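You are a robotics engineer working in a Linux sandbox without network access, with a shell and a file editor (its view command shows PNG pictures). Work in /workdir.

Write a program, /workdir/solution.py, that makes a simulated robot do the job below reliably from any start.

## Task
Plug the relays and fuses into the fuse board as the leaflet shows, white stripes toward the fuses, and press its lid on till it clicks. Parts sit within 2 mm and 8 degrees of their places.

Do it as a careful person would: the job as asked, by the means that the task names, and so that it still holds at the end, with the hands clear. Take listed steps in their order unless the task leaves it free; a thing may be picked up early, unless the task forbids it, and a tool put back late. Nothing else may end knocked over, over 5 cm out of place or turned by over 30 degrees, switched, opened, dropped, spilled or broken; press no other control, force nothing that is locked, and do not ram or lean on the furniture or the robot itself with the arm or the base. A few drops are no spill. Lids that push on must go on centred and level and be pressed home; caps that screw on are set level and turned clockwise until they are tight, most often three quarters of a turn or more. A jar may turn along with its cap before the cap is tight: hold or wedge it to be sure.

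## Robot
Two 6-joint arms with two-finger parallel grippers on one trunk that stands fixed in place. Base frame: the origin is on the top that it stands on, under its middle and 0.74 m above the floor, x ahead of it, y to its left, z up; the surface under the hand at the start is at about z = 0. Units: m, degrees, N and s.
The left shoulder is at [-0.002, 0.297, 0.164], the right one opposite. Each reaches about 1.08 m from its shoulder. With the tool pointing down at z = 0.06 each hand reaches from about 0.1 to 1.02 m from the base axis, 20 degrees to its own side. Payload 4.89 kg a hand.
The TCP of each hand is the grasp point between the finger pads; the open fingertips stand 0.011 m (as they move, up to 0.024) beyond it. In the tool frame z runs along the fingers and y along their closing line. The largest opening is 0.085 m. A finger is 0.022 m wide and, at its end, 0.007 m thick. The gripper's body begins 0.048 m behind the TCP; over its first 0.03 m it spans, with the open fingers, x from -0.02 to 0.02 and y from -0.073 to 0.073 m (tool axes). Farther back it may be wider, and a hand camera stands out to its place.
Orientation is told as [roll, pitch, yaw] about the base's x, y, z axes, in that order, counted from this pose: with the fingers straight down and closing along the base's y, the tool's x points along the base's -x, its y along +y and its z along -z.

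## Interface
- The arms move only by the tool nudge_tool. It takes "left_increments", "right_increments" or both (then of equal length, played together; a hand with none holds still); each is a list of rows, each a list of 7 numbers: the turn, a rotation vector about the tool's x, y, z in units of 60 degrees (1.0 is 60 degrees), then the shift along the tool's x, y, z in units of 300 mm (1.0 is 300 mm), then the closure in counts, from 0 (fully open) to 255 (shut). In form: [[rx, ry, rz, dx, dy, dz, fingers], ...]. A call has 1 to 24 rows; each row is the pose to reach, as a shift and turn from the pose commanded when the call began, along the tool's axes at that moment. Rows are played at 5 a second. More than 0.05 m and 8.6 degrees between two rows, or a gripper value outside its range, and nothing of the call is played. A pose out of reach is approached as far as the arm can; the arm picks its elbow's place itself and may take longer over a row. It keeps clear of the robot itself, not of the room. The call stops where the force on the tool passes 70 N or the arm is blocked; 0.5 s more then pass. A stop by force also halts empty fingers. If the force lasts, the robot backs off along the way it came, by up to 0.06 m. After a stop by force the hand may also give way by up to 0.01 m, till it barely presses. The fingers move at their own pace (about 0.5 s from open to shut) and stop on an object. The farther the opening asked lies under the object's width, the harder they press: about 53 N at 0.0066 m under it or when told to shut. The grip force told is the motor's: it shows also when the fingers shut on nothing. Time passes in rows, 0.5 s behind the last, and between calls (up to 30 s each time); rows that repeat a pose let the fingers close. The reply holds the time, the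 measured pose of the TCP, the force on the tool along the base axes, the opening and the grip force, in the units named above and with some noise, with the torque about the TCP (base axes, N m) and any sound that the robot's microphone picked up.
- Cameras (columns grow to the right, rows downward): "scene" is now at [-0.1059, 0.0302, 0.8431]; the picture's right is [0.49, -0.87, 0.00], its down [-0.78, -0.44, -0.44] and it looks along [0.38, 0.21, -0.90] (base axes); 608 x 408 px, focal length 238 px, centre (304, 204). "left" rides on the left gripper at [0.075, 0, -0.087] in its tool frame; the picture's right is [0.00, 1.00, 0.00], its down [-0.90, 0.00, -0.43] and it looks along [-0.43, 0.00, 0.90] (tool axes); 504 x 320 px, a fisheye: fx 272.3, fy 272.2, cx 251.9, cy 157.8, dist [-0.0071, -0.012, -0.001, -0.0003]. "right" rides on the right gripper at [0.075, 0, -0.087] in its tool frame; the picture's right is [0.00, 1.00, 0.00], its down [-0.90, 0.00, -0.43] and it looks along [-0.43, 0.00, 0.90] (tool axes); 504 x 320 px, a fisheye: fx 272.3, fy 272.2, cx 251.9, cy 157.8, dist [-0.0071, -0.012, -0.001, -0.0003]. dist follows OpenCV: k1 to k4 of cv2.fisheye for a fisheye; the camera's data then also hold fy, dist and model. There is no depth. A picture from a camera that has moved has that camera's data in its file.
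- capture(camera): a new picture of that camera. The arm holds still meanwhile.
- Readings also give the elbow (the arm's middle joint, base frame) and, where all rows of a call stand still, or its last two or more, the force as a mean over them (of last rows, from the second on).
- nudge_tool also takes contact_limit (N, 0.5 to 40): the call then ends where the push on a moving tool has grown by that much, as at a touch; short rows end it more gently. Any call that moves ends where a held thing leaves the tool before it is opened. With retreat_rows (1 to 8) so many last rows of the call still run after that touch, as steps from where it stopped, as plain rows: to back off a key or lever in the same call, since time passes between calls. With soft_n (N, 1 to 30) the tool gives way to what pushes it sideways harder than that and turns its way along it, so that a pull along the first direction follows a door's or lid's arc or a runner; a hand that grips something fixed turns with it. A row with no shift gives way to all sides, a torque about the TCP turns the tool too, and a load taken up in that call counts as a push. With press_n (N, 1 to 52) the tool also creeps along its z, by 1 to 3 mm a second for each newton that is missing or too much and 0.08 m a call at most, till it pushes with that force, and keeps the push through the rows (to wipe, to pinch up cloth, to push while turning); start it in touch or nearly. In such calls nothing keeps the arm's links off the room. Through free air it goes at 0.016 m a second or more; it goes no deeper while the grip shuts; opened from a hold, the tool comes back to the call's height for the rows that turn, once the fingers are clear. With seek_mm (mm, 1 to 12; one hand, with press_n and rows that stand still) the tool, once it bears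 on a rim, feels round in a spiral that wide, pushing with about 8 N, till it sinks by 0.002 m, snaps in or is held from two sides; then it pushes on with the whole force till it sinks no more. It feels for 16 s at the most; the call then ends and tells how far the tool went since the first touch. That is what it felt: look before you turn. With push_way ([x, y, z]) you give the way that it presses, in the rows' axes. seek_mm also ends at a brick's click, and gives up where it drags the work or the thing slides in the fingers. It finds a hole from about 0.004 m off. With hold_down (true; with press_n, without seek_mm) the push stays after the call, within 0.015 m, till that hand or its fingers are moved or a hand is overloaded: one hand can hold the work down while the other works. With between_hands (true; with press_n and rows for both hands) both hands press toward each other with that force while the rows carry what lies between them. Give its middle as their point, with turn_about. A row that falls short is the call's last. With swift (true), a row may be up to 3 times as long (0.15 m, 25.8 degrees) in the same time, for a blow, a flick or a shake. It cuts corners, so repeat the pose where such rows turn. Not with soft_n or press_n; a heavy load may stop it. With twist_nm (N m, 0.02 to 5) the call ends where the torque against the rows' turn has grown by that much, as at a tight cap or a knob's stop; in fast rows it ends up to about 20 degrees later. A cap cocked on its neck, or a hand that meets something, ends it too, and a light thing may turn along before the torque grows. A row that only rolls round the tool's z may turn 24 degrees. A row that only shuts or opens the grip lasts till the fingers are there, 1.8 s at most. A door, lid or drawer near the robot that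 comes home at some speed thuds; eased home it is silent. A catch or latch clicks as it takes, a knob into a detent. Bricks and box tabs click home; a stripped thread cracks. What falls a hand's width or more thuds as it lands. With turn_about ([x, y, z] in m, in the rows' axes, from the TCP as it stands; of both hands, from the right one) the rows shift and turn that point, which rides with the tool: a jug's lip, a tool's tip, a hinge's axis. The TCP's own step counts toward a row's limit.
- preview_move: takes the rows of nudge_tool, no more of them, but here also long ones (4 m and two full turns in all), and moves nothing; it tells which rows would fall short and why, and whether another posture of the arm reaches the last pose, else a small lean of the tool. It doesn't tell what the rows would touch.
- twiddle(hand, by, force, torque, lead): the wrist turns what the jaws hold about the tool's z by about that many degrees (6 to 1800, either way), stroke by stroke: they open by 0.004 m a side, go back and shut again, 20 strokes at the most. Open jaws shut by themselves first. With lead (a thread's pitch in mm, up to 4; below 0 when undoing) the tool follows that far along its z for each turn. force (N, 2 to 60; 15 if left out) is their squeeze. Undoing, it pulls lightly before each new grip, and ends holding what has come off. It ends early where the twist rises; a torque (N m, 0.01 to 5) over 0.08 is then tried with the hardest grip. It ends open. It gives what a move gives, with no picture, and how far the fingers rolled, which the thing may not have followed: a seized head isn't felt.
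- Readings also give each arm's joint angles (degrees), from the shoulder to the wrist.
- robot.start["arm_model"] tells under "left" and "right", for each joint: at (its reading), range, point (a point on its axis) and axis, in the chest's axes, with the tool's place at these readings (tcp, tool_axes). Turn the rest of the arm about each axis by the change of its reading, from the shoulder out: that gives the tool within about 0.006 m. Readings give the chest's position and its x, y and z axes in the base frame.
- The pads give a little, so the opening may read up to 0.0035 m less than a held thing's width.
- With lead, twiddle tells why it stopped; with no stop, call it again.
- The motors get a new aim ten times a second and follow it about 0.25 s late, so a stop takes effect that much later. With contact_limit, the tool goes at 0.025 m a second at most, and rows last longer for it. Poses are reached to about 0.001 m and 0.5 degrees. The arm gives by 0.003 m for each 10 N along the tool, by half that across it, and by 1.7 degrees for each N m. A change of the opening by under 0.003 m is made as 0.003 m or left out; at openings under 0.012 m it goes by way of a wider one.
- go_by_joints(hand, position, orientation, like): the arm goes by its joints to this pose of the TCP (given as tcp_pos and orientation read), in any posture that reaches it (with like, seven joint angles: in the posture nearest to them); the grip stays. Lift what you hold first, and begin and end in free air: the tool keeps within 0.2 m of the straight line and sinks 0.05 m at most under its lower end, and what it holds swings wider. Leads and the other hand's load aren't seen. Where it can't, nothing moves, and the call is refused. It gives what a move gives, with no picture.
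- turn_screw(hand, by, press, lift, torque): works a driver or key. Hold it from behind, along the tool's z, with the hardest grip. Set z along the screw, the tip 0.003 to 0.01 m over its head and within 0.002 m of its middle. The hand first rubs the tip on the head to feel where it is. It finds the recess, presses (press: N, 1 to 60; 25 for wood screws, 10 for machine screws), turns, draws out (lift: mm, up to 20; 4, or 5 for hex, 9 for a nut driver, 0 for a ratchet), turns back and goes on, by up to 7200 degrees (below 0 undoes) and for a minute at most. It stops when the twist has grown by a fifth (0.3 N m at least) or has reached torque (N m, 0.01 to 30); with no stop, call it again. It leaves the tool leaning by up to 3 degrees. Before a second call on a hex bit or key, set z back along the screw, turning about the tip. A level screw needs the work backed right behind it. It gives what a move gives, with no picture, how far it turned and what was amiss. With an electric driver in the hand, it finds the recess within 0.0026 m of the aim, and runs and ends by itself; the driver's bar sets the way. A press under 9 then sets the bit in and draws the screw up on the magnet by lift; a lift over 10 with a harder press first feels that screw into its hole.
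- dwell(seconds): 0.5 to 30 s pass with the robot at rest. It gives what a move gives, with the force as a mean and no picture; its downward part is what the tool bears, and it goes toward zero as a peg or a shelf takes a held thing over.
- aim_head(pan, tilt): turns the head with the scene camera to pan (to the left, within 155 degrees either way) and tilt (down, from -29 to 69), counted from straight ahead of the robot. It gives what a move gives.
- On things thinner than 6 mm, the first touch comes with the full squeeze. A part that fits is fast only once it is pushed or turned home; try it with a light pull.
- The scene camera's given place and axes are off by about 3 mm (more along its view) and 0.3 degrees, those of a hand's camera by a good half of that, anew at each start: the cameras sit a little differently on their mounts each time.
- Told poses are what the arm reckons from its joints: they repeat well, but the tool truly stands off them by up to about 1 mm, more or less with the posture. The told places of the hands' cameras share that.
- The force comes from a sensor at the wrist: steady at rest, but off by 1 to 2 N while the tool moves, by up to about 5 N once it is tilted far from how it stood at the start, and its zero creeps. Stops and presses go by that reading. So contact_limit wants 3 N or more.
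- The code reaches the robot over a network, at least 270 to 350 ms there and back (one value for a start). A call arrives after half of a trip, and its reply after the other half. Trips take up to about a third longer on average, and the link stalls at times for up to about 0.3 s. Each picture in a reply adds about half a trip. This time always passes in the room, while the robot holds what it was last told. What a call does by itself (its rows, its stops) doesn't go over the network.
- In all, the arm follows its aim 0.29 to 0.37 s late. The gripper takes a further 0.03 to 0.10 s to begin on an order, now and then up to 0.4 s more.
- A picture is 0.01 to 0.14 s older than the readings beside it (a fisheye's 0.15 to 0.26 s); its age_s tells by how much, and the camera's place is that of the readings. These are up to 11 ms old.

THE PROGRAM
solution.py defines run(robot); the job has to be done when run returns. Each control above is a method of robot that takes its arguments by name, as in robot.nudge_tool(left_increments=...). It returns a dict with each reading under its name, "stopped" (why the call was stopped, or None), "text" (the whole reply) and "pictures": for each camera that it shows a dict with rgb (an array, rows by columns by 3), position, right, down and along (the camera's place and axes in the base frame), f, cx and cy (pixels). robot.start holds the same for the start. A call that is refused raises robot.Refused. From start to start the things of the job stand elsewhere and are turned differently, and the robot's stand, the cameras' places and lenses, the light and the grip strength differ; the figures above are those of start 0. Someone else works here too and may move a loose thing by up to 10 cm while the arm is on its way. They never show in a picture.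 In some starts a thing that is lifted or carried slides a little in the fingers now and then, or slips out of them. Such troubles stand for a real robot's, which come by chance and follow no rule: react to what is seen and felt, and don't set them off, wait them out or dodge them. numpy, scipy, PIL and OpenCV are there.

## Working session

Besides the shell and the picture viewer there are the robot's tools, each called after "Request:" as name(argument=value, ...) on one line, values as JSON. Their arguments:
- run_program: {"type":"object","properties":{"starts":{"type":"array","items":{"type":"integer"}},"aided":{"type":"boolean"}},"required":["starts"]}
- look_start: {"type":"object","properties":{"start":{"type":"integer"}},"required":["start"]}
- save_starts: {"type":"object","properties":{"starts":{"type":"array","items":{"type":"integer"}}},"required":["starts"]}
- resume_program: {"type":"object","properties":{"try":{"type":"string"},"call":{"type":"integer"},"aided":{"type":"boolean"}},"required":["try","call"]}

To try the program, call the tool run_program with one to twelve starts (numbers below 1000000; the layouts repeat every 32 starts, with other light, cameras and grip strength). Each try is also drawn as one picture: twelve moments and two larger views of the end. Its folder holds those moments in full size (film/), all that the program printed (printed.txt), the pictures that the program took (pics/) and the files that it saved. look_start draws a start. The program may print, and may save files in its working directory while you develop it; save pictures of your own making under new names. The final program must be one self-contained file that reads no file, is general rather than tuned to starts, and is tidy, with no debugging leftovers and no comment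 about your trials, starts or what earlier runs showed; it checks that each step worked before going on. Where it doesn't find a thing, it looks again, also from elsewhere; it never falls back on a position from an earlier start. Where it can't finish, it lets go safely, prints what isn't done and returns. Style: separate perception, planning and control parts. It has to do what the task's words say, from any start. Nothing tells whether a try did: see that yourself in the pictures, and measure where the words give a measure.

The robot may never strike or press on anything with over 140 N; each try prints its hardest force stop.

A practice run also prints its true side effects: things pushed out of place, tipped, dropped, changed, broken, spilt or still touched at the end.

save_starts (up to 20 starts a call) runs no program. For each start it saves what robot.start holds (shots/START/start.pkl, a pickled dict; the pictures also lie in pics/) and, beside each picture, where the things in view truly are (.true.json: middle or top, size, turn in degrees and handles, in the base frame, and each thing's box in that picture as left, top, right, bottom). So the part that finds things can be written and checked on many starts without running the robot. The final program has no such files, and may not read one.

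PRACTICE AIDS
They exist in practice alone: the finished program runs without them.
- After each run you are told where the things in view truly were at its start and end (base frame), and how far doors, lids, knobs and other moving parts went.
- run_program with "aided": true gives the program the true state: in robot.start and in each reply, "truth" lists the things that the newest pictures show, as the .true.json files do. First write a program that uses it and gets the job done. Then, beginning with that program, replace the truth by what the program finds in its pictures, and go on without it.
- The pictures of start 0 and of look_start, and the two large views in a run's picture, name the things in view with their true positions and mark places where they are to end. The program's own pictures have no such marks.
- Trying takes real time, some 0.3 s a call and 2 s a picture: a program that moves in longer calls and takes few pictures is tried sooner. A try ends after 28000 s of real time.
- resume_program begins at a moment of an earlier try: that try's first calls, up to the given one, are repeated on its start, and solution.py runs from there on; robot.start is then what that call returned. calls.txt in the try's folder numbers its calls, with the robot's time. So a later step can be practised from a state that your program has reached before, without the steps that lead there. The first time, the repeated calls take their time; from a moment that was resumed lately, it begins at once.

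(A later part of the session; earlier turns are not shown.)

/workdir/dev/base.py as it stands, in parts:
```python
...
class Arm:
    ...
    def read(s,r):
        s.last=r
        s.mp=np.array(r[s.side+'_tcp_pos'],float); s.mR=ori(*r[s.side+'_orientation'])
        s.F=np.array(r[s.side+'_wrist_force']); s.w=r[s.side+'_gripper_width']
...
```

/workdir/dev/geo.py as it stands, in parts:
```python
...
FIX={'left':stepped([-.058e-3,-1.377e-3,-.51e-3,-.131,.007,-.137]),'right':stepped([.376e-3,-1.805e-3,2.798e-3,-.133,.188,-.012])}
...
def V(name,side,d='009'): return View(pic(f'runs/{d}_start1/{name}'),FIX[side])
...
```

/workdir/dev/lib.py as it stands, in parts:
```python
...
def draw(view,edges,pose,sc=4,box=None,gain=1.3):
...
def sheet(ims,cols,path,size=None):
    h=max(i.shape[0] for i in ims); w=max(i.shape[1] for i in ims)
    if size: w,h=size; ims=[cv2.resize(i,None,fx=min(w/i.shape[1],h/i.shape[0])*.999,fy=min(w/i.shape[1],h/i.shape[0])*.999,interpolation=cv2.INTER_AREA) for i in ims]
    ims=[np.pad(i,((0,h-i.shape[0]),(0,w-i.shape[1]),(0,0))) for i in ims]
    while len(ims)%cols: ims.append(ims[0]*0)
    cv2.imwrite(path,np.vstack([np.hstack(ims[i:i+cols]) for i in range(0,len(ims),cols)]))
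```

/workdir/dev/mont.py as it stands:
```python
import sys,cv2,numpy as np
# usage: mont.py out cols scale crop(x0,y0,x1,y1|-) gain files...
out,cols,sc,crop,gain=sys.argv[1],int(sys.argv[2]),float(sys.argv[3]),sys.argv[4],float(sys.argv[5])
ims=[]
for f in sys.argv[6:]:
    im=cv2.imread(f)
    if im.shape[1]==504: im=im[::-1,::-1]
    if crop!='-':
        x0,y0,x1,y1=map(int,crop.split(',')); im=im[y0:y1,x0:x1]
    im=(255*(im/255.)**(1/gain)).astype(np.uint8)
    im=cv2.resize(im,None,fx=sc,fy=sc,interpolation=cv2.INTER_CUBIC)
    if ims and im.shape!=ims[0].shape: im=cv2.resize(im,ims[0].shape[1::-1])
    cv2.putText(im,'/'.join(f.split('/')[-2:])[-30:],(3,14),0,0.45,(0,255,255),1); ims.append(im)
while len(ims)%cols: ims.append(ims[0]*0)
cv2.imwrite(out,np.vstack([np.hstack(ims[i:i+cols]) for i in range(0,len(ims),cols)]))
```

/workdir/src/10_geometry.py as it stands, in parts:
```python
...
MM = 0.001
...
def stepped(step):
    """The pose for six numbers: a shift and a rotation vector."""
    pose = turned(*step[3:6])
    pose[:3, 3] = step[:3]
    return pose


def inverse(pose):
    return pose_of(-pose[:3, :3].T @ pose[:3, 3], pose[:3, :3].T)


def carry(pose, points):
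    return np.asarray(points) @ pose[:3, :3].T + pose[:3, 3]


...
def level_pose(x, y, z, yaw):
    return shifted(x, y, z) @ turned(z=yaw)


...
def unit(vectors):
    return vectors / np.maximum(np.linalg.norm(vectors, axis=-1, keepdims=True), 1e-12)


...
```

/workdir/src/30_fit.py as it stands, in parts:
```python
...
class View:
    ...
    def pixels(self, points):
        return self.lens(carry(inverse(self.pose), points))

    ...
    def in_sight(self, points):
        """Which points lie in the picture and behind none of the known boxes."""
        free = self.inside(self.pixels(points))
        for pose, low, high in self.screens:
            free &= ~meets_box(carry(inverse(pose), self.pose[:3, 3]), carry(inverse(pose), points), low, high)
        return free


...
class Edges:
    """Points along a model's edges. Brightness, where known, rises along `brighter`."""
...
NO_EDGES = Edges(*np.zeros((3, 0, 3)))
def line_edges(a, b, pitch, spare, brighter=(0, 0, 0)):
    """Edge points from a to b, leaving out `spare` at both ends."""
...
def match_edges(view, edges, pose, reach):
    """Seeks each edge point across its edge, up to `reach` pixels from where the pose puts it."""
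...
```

```bash
cd /workdir/runs/011_start1; python3 /workdir/dev/mont.py /workdir/tmp/a.png 5 2.0 162,30,342,230 1.4 black_b.png black_c.png black_d.png black_e.png black_g.png ly_b.png ly_c.png ly_d.png ly_e.png ly_g.png sr_b.png sr_c.png sr_d.png sr_e.png sr_g.png
```

```text
(no output)
```

View /workdir/tmp/a.png

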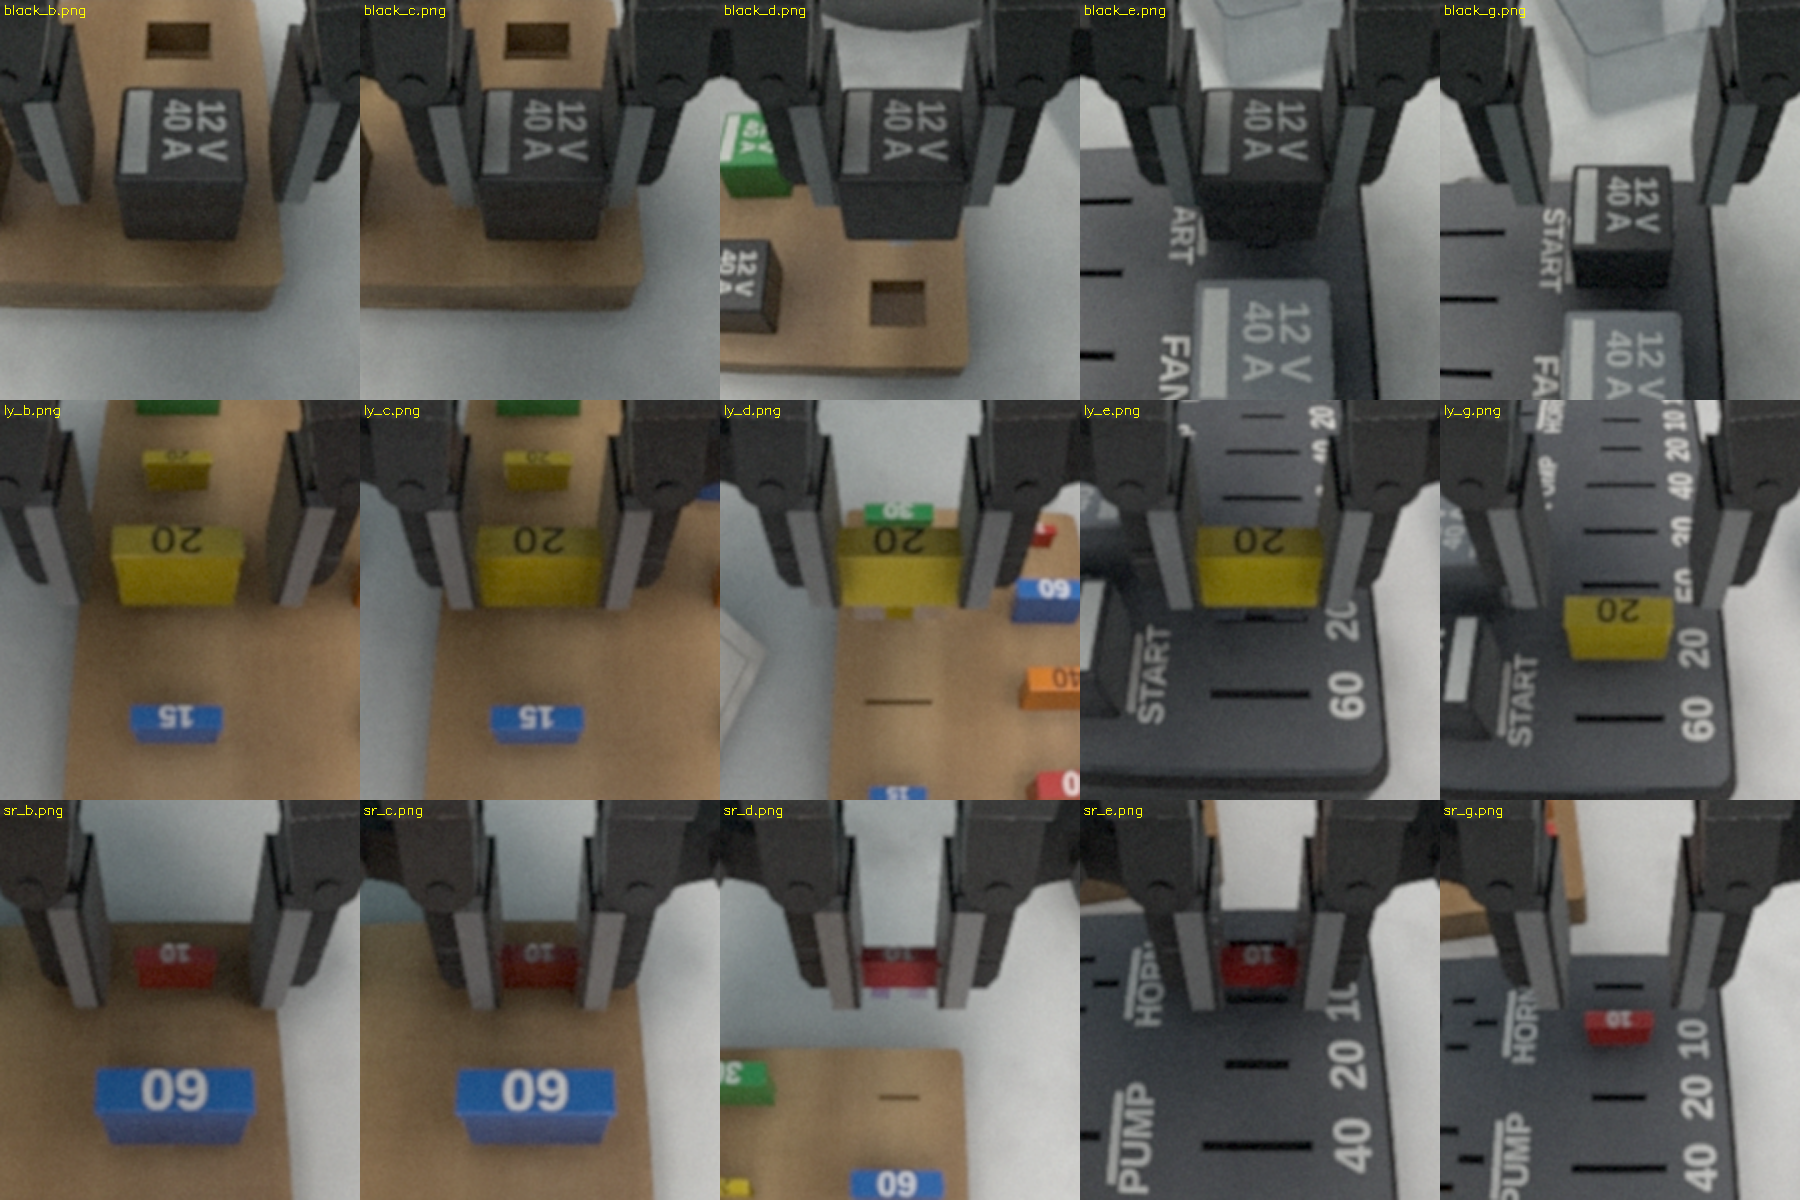

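```bash
cd /workdir; cat > dev/geo2.py <<'E'
__name__='x'
exec(open('/workdir/dev/geo.py').read())
from scipy.optimize import least_squares
def box_lines(lo,hi):
    out=[]
    for ax in range(3):
        a,b=[k for k in range(3) if k!=ax]
        for sa in (0,1):
            for sb in (0,1):
                p=np.array(lo,float); p[a]=(lo,hi)[sa][a]; p[b]=(lo,hi)[sb][b]; q=p.copy(); q[ax]=hi[ax]
                na=np.eye(3)[a]*(2*sa-1); nb=np.eye(3)[b]*(2*sb-1); out.append((p,q,na,nb))
    return out
def box_e(lo,hi,eye,pitch=2e-3,spare=1.5e-3,all_=False):
    e=NO_EDGES
    for p,q,na,nb in box_lines(lo,hi):
        if all_ or (eye-p)@na>0 or (eye-p)@nb>0: e+=line_edges(p,q,pitch,spare)
    return e
Vs=[V('lid%d'%i,'right') for i in range(3)]
P=level_pose(0.212,0.261,0,22)
ims=[]
for v in Vs:
    eye=carry(inverse(P),v.pose[:3,3])
    e=box_e([-.0575,-.0955,0],[.0575,.0955,.046],eye,6e-3,6e-3,True)+box_e([-.004,-.03,.046],[.004,.03,.064],eye,4e-3)
    ims.append(draw(v,e,P,4))
sheet(ims,3,'tmp/a.png',(660,1000))
E
python3 dev/geo2.py
```

```text
(no output)
```

View /workdir/tmp/a.png

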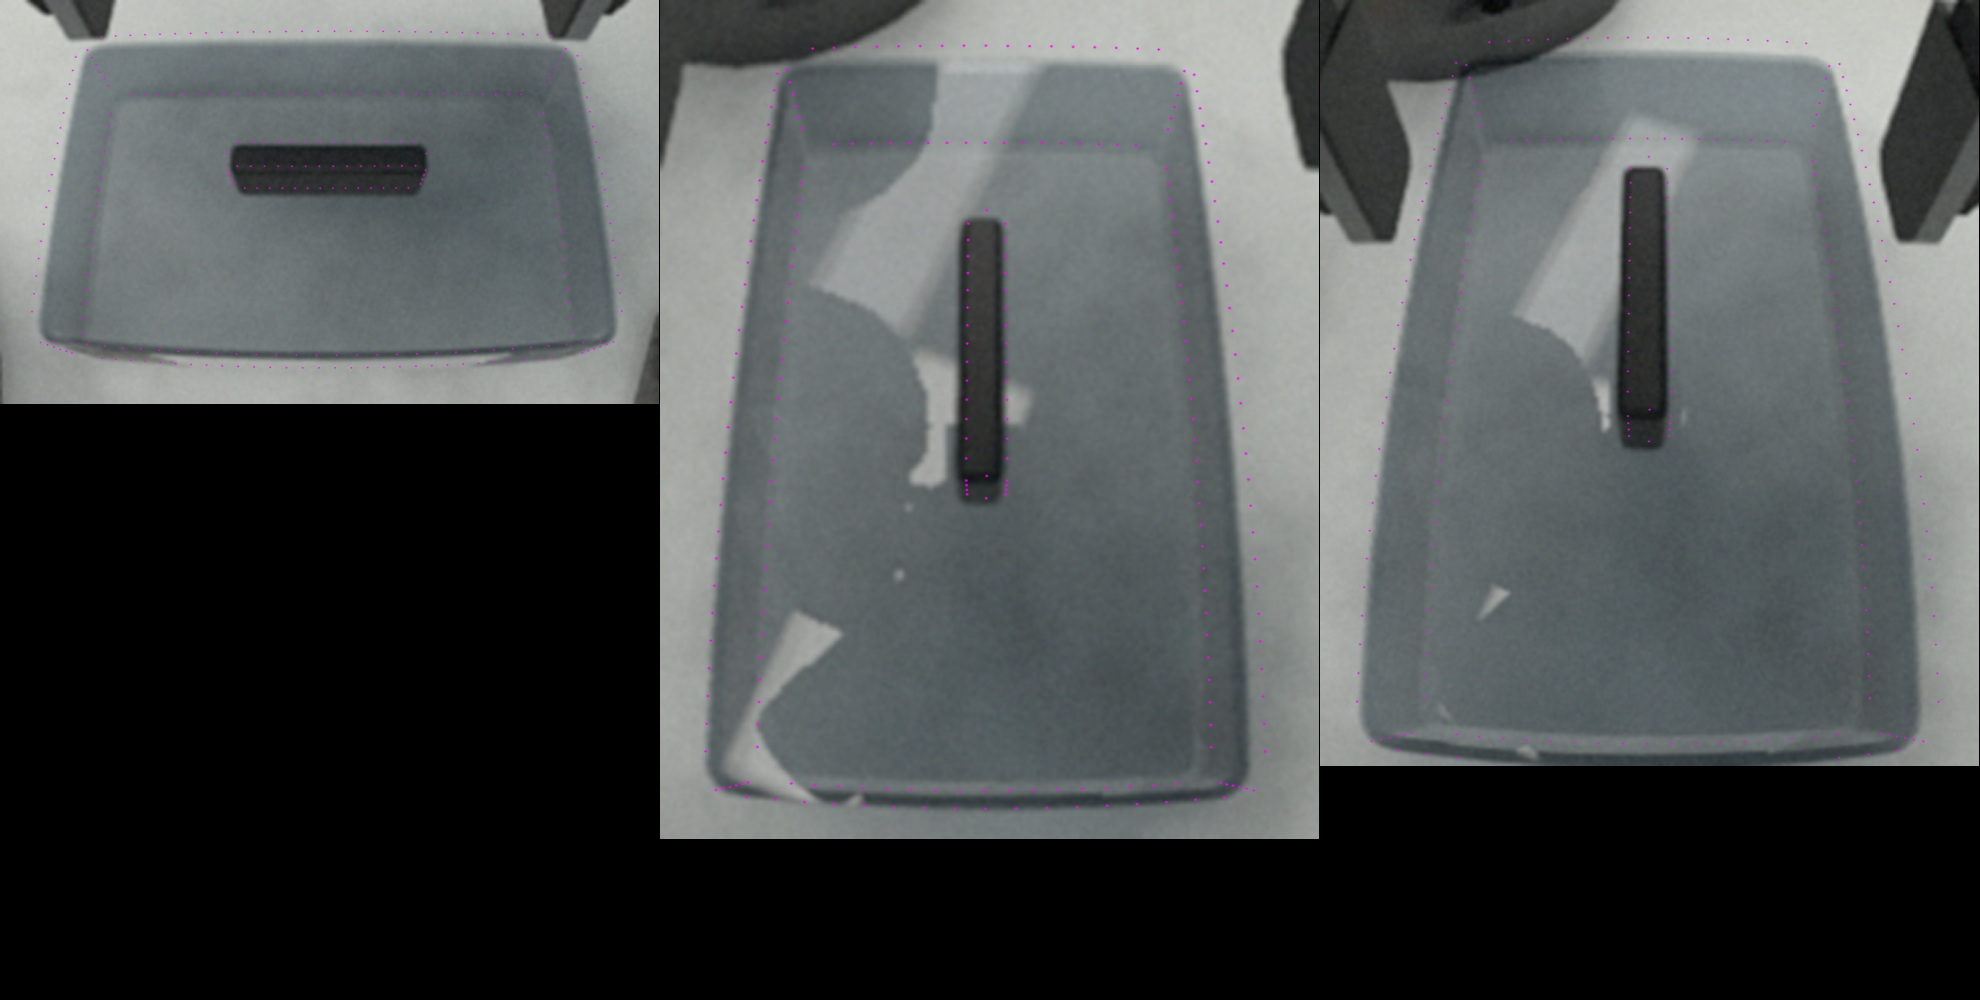

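```bash
cd /workdir; cat > dev/geo3.py <<'E'
__name__='x'
exec(open('/workdir/dev/geo.py').read())
from scipy.optimize import least_squares
def seg(a,b,n,br=(0,0,0),sp=0.12):
    a,b=np.array(a,float)*MM,np.array(b,float)*MM; t=np.linspace(sp,1-sp,n)[:,None]
    return Edges(a+t*(b-a),np.tile(unit(b-a),(n,1)),np.tile(np.array(br,float),(n,1)))
def rect(hx,hy,z,n=10,cx=0,sh=0): 
    return [seg((cx+hx,-hy,z),(cx+hx,hy,z),n,(-sh,0,0)),seg((cx-hx,-hy,z),(cx-hx,hy,z),n,(sh,0,0)),seg((cx-hx,hy,z),(cx+hx,hy,z),n,(0,-sh,0)),seg((cx-hx,-hy,z),(cx+hx,-hy,z),n,(0,sh,0))]
def boxv(hx,hy,z0,z1,eye,n=10,inner=True,hx0=None,hy0=None,vert=True):
    hx0=hx0 or hx; hy0=hy0 or hy
    e=eye*1e3; vis=[e[0]>hx,e[0]<-hx,e[1]>hy,e[1]<-hy]; out=[]
    for k,(t,b) in enumerate(zip(rect(hx,hy,z1,n),rect(hx0,hy0,z0,n))):
        if vis[k]: out.append(b)
        if inner or not vis[k]: out.append(t)
    if vert:
      for i,sx in ((0,1),(1,-1)):
        for j,sy in ((2,1),(3,-1)):
            if vis[i]!=vis[j]: out.append(seg((sx*hx0,sy*hy0,z0),(sx*hx0,sy*hy0,z1),n//2,sp=.25))
    return out
def shapefit(Vs,P,p0,sig,shape,reaches=(5,3,2,2,1.5),show=None):
    names=list(p0); x0=np.array([p0[k] for k in names]+[0,0,0]); sg=np.array([sig.get(k,1) for k in names]+[2,2,2.]); x=x0.copy()
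    pose=lambda x:P@level_pose(x[-3]*MM,x[-2]*MM,0,x[-1])
    for reach in reaches:
        eyes=[carry(inverse(pose(x)),v.pose[:3,3]) for v in Vs]; xx=x.copy()
        E=lambda x,eye:sum(shape(dict(zip(names,x)),eye),NO_EDGES)
        M=[];K=[]
        for v,eye in zip(Vs,eyes):
            e=E(x,eye); k=v.in_sight(carry(pose(x),e.point)); K.append(k); M.append(match_edges(v,e,pose(x),reach))
        def res(x):
            r=[((v.pixels(carry(pose(x),E(x,eye).point[k]))-m.pixel)*m.normal).sum(1)*np.sqrt(m.weight) for v,eye,m,k in zip(Vs,eyes,M,K)]
            return np.concatenate(r+[(x-x0)/sg*0.3])
        x=least_squares(res,x,loss='cauchy',f_scale=reach/4,diff_step=None,x_scale=1).x
    r=res(x); print({k:round(float(v),2) for k,v in zip(names+['x','y','yaw'],x)},'mad',np.median(np.abs(r)).round(2))
    return [draw(v,E(x,eye),pose(x),6 if show is None else show) for v,eye in zip(Vs,eyes)]
ims=[]
Vs=[V('lid%d'%i,'right') for i in range(3)]
def lid(p,eye): return boxv(p['hx'],p['hy'],p['zt'],64,eye,12,False)+rect(p['X'],p['Y'],p['Z'],20)[:]+rect(p['X0'],p['Y0'],0,20)
ims+=shapefit(Vs,level_pose(0.212,0.261,0,22),dict(hx=5,hy=30,zt=44,X=56,Y=94,Z=42,X0=57,Y0=95),dict(Z=3,zt=3),lid,show=4)
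FIX['right']=stepped([.08e-3,-1.17e-3,2.87e-3,.06,.25,.11]); 
def relay(p,eye): return boxv(p['h'],p['h'],0,p['z'],eye,10,False)+rect(p['sx'],p['sy'],p['z'],8,p['sc'],1)
Vs=[V(n,'right') for n in ('rblock','gr_a','gr_b','gr_c','gr_d')]
ims+=shapefit(Vs,level_pose(0.067,0.232,0.018,3),dict(h=13.7,z=26,sx=2.8,sy=12,sc=-9.5),{},relay)[-2:]
Vs=[V(n,'right','011') for n in ('black_a','black_b','grey_a')]
ims+=shapefit(Vs,level_pose(0.07,0.172,0.018,3),dict(h=13.7,z=26,sx=2.8,sy=12,sc=-9.5),{},relay)[:2]
def fuse(p,eye): return boxv(p['hx'],p['hy'],0,p['z'],eye,10,True,p['hx0'],p['hy0'])
Vs=[V(n,'left') for n in ('fblock','lo_a','lo_b','lo_c','lo_d')]
ims+=shapefit(Vs,level_pose(0.198,-0.157,0.018,7),dict(hx=14.6,hy=4.45,z=21.6,hx0=14.6,hy0=4.2),{},fuse)[2:3]
Vs=[V(n,'left','011') for n in ('ly_a','ly_b')]
ims+=shapefit(Vs,level_pose(0.262,-0.187,0.018,7),dict(hx=14.6,hy=4.45,z=21.6,hx0=14.6,hy0=4.2),{},fuse)
Vs=[V(n,'left','011') for n in ('sr_a','sr_b')]
ims+=shapefit(Vs,level_pose(0.207,-0.2325,0.018,7),dict(hx=14.6,hy=4.45,z=21.6,hx0=14.6,hy0=4.2),{},fuse)
ims+=shapefit(Vs,level_pose(0.2115,-0.27,0.018,7),dict(hx=9.55,hy=2.55,z=12,hx0=9.55,hy0=2.3),{},fuse)
Vs=[V(n,'left','011') for n in ('ly_a','ly_b')]
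ims+=shapefit(Vs,level_pose(0.257,-0.149,0.018,7),dict(hx=9.55,hy=2.55,z=12,hx0=9.55,hy0=2.3),{},fuse)[1:]
sheet(ims,5,'tmp/a.png',(400,440))
E
python3 dev/geo3.py
```

```text
{'hx': 4.6, 'hy': 29.0, 'zt': 41.0, 'X': 55.95, 'Y': 92.06, 'Z': 44.29, 'X0': 57.3, 'Y0': 95.5, 'x': -1.15, 'y': -1.02, 'yaw': -0.32} mad 0.25
{'h': 13.89, 'z': 24.82, 'sx': 2.67, 'sy': 11.76, 'sc': -9.07, 'x': 0.09, 'y': -1.15, 'yaw': -0.41} mad 0.18
{'h': 13.1, 'z': 26.0, 'sx': 2.71, 'sy': 11.66, 'sc': -10.25, 'x': 0.2, 'y': -1.15, 'yaw': -1.06} mad 0.26Traceback (most recent call last):
  File "/workdir/dev/geo3.py", line 44, in <module>
    ims+=shapefit(Vs,level_pose(0.07,0.172,0.018,3),dict(h=13.7,z=26,sx=2.8,sy=12,sc=-9.5),{},relay)[:2]
         ~~~~~~~~^^^^^^^^^^^^^^^^^^^^^^^^^^^^^^^^^^^^^^^^^^^^^^^^^^^^^^^^^^^^^^^^^^^^^^^^^^^^^^^^^^^
  File "/workdir/dev/geo3.py", line 34, in shapefit
    return [draw(v,E(x,eye),pose(x),6 if show is None else show) for v,eye in zip(Vs,eyes)]
            ~~~~^^^^^^^^^^^^^^^^^^^^^^^^^^^^^^^^^^^^^^^^^^^^^^^^
  File "<string>", line 11, in draw
    return umr_minimum(a, axis, None, out, keepdims, initial, where)
ValueError: zero-size array to reduction operation minimum which has no identity
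```

View /workdir/tmp/a.png

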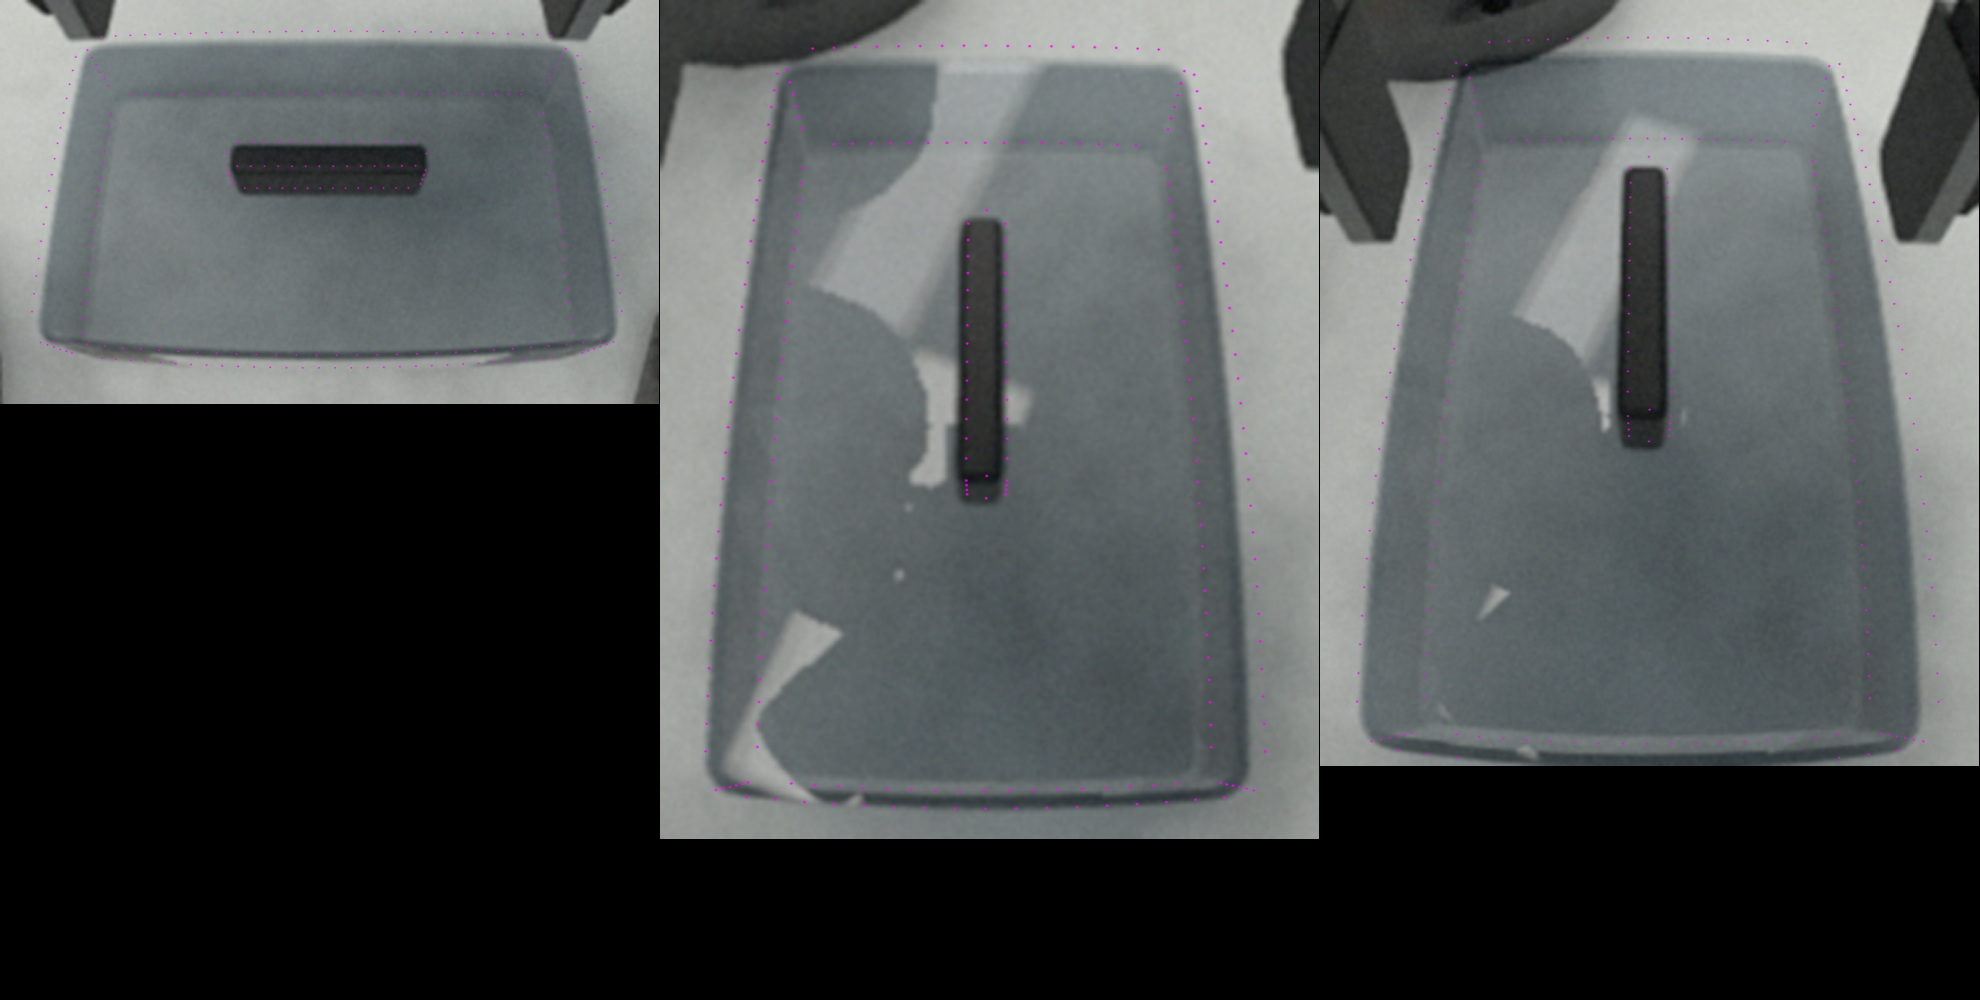

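```bash
cd /workdir && ls . src dev runs && cat src/00_head.py src/10_geometry.py src/30_fit.py
```

```text
.:
dev
pics
runs
shots
solution.py
src
start0
tmp

dev:
ba.py
base.py
bo.py
cam.py
e1.py
e2.py
e3.py
e4.py
e4b.py
e5.py
geo.py
geo2.py
geo3.py
kin.py
lib.py
mont.py
summ.py
wall.py

runs:
002_start1
004_start1
005_start19
006_start19
007_start19
008_start1
009_start1
010_start1
011_start1

src:
00_head.py
10_geometry.py
30_fit.py
"""Plugs the relays and fuses into the fuse board and presses its lid on."""

import itertools
from dataclasses import dataclass, field

import cv2
import numpy as np
from scipy import ndimage
from scipy.spatial.transform import Rotation

# ----------------------------------------------------------------------------
# Geometry: a pose is a 4 x 4 matrix, lengths are in metres, angles in degrees
# ----------------------------------------------------------------------------

MM = 0.001
UP = np.array([0.0, 0.0, 1.0])
FINGERS_DOWN = np.diag([-1.0, 1.0, -1.0])


def pose_of(place=(0, 0, 0), axes=None):
    pose = np.eye(4)
    pose[:3, 3] = place
    if axes is not None:
        pose[:3, :3] = axes
    return pose


def shifted(x=0.0, y=0.0, z=0.0):
    return pose_of((x, y, z))


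def turned(x=0.0, y=0.0, z=0.0):
    """The pose turned by this rotation vector."""
    return pose_of(axes=cv2.Rodrigues(np.radians([x, y, z]))[0])


def stepped(step):
    """The pose for six numbers: a shift and a rotation vector."""
    pose = turned(*step[3:6])
    pose[:3, 3] = step[:3]
    return pose


def inverse(pose):
    return pose_of(-pose[:3, :3].T @ pose[:3, 3], pose[:3, :3].T)


def carry(pose, points):
    return np.asarray(points) @ pose[:3, :3].T + pose[:3, 3]


def step_between(a, b):
    """The shift and rotation vector from pose a to pose b, in a's axes."""
    change = inverse(a) @ b
    return np.r_[change[:3, 3], Rotation.from_matrix(change[:3, :3]).as_rotvec(degrees=True)]


def gap_between(a, b):
    """The distance and the angle between two poses."""
    step = step_between(a, b)
    return np.linalg.norm(step[:3]), np.linalg.norm(step[3:])


def level_pose(x, y, z, yaw):
    return shifted(x, y, z) @ turned(z=yaw)


def yaw_of(pose):
    return np.degrees(np.arctan2(pose[1, 0] - pose[0, 1], pose[0, 0] + pose[1, 1]))


def tilt_of(pose):
    return np.degrees(np.arccos(np.clip(pose[2, 2], -1, 1)))


def unit(vectors):
    return vectors / np.maximum(np.linalg.norm(vectors, axis=-1, keepdims=True), 1e-12)


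def corners_of(low, high):
    return np.array(list(itertools.product(*zip(low, high))), float)


# ----------------------------------------------------------------------------
# Perception: pictures, and fitting the edges of a model to them
# ----------------------------------------------------------------------------

class View:
    """One picture, with its camera's lens and pose."""

    def __init__(self, picture, correction=np.eye(4)):
        self.rgb = picture["rgb"].astype(np.float32)
        axes = np.column_stack([picture["right"], picture["down"], picture["along"]])
        self.told = pose_of(picture["position"], Rotation.from_matrix(axes).as_matrix())
        self.pose = self.told @ correction
        self.focal = np.array([picture["f"], picture.get("fy", picture["f"])])
        self.centre = np.array([picture["cx"], picture["cy"]])
        self.bend = np.r_[picture["dist"][::-1], 1.0] if picture.get("model") == "fisheye" else None
        self.screens = []

    def lens(self, points):
        """Pixels of points that are given in the camera's axes."""
        if self.bend is None:
            return self.centre + self.focal * points[..., :2] / np.maximum(points[..., 2:], 1e-6)
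        radius = np.maximum(np.linalg.norm(points[..., :2], axis=-1, keepdims=True), 1e-9)
        angle = np.arctan2(radius, points[..., 2:])
        return self.centre + self.focal * points[..., :2] * angle * np.polyval(self.bend, angle ** 2) / radius

    def pixels(self, points):
        return self.lens(carry(inverse(self.pose), points))

    def rays(self, pixels):
        flat = (np.asarray(pixels, float) - self.centre) / self.focal
        depth = np.ones_like(flat[..., :1])
        if self.bend is not None:
            bent = np.maximum(np.linalg.norm(flat, axis=-1, keepdims=True), 1e-9)
            angle = bent
            for _ in range(6):
                angle = bent / np.polyval(self.bend, angle ** 2)
            flat, depth = flat * np.sin(angle) / bent, np.cos(angle)
        return unit(np.concatenate([flat, depth], -1)) @ self.pose[:3, :3].T

    def on_level(self, pixels, height):
        """Where the rays of these pixels meet the level plane at this height."""
        rays, eye = self.rays(pixels), self.pose[:3, 3]
        return eye + rays * (height - eye[2]) / np.minimum(rays[..., 2:], -1e-3)

    def inside(self, pixels, margin=2):
        size = np.array(self.rgb.shape[1::-1])
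        return np.all((pixels >= margin) & (pixels <= size - 1 - margin), axis=-1)

    def sample(self, pixels, image=None):
        image = self.rgb if image is None else image
        maps = pixels.reshape(len(pixels), -1, 2).astype(np.float32)
        values = cv2.remap(image, maps, None, cv2.INTER_CUBIC, borderMode=cv2.BORDER_REPLICATE)
        return values.reshape(pixels.shape[:-1] + image.shape[2:])

    def in_sight(self, points):
        """Which points lie in the picture and behind none of the known boxes."""
        free = self.inside(self.pixels(points))
        for pose, low, high in self.screens:
            free &= ~meets_box(carry(inverse(pose), self.pose[:3, 3]), carry(inverse(pose), points), low, high)
        return free


def meets_box(eye, points, low, high):
    """Which of the lines from the eye to the points pass through the box."""
    way = points - eye
    way = np.where(np.abs(way) < 1e-9, 1e-9, way)
    a, b = (low - eye) / way, (high - eye) / way
    enter, leave = np.minimum(a, b).max(-1), np.maximum(a, b).min(-1)
    return (enter < leave) & (enter < 1) & (leave > 0)


@dataclass
class Edges:
    """Points along a model's edges. Brightness, where known, rises along `brighter`."""
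    point: np.ndarray
    along: np.ndarray
    brighter: np.ndarray

    def __add__(self, other):
        return Edges(*(np.vstack(pair) for pair in zip(vars(self).values(), vars(other).values())))

    def where(self, keep):
        return Edges(self.point[keep], self.along[keep], self.brighter[keep])

    def at(self, pose):
        return Edges(carry(pose, self.point), self.along @ pose[:3, :3].T, self.brighter @ pose[:3, :3].T)


NO_EDGES = Edges(*np.zeros((3, 0, 3)))


def line_edges(a, b, pitch, spare, brighter=(0, 0, 0)):
    """Edge points from a to b, leaving out `spare` at both ends."""
    a, b = np.asarray(a, float), np.asarray(b, float)
    length = np.linalg.norm(b - a)
    count = max(1, round((length - 2 * spare) / pitch))
    steps = spare + (length - 2 * spare) * (np.arange(count) + 0.5) / count
    along = np.tile((b - a) / length, (count, 1))
    return Edges(a + steps[:, None] * along, along, np.tile(np.asarray(brighter, float), (count, 1)))


def patch_edges(x, y, length, width, shade, z=0.0, pitch=1.5 * MM):
    """The outline of a level rectangle that is brighter (shade 1) or darker (-1) than its surround."""
    edges, middle = NO_EDGES, np.array([x, y, z])
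    half_x, half_y = np.array([length / 2, 0, 0]), np.array([0, width / 2, 0])
    for out, side in ((half_x, half_y), (-half_x, half_y), (half_y, half_x), (-half_y, half_x)):
        edges += line_edges(middle + out - side, middle + out + side, pitch, 0.7 * MM, -shade * unit(out))
    return edges


@dataclass
class Matches:
    """Model points, and the lines in the picture on which they were found."""
    point: np.ndarray
    pixel: np.ndarray
    normal: np.ndarray
    weight: np.ndarray


def match_edges(view, edges, pose, reach):
    """Seeks each edge point across its edge, up to `reach` pixels from where the pose puts it."""
    edges = edges.where(view.in_sight(carry(pose, edges.point)))
    if not len(edges.point):
        return Matches(edges.point, np.zeros((0, 2)), np.zeros((0, 2)), np.zeros(0))
    placed = edges.at(pose)
    pixel = view.pixels(placed.point)
    tangent = unit(view.pixels(placed.point + MM * placed.along) - pixel)
    normal = tangent[:, ::-1] * [1, -1]
    sign = np.sign(np.round(((view.pixels(placed.point + MM * placed.brighter) - pixel) * normal).sum(1), 6))
    offsets = np.arange(-reach - 2.5, reach + 2.6, 0.5)
    across = pixel[:, None] + offsets[:, None] * normal[:, None]
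    profile = sum(view.sample(across + k * tangent[:, None]) for k in (-1, 0, 1)) / 3
    slope = ndimage.gaussian_filter1d(profile, 1.2, axis=1, order=1)[:, 4:-4] * 2
    offsets = offsets[4:-4]
    strength = np.where(sign[:, None] == 0, np.sqrt((slope ** 2).mean(2)), sign[:, None] * slope[..., 1:].mean(2))
    peak = (strength[:, 1:-1] >= strength[:, :-2]) & (strength[:, 1:-1] > strength[:, 2:])
    score = peak * np.sqrt(np.maximum(strength[:, 1:-1], 0)) * np.exp(-0.7 * (offsets[1:-1] / reach) ** 2)
    rows, best = np.arange(len(pixel)), score.argmax(1) + 1
    before, top, after = (strength[rows, best + k] for k in (-1, 0, 1))
    found = offsets[best] + 0.25 * np.clip((before - after) / np.minimum(before - 2 * top + after, -1e-6), -1, 1)
    weight = (score.max(1) > 0) * top ** 2 / (top ** 2 + 4.0 ** 2)
    return Matches(edges.point, pixel + found[:, None] * normal, normal, weight)


@dataclass
class Fit:
    step: np.ndarray
    support: float
    count: int
    pose: np.ndarray = None


def fit_step(views, model, seen_as, spread, reaches):
    """Finds the step, of about this spread, that best lays a model's edges on those in the views.

    model(eye) gives the edges that show from that point of the model's frame, and seen_as(step)
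    the model's pose in each view's camera. Support is the share of the edges that was found.
    """
    spread, step = np.asarray(spread, float), np.zeros(len(spread))

    def misses(step):
        return np.concatenate([((view.lens(carry(pose, m.point)) - m.pixel) * m.normal).sum(1)
                               for view, pose, m in zip(views, seen_as(step), matches)])

    for reach in reaches:
        matches = [match_edges(view, model(inverse(pose)[:3, 3]), view.pose @ pose, reach)
                   for view, pose in zip(views, seen_as(step))]
        weight = np.concatenate([m.weight for m in matches])
        for tolerance in (reach, reach / 2, reach / 4, reach / 4):
            miss = misses(step)
            slopes = np.column_stack([(misses(step + 0.01 * row) - miss) / 0.01 for row in np.diag(spread)])
            weighted = slopes.T * weight / (1 + (miss / tolerance) ** 2) ** 2
            step = step - spread * np.linalg.solve(weighted @ slopes + np.eye(len(step)), weighted @ miss + step / spread)
    found = (np.abs(misses(step)) < 0.8) & (weight > 0.2)
    return Fit(step, found.sum() / max(len(found), 1), int(found.sum()))


def fit_pose(views, model, pose, spread, reaches=(5, 3, 2, 1.5)):
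    """Refines the pose of a thing that stood still while the views were taken."""
    fit = fit_step(views, model, lambda step: [inverse(view.pose) @ pose @ stepped(step) for view in views],
                   spread, reaches)
    fit.pose = pose @ stepped(fit.step)
    return fit
```

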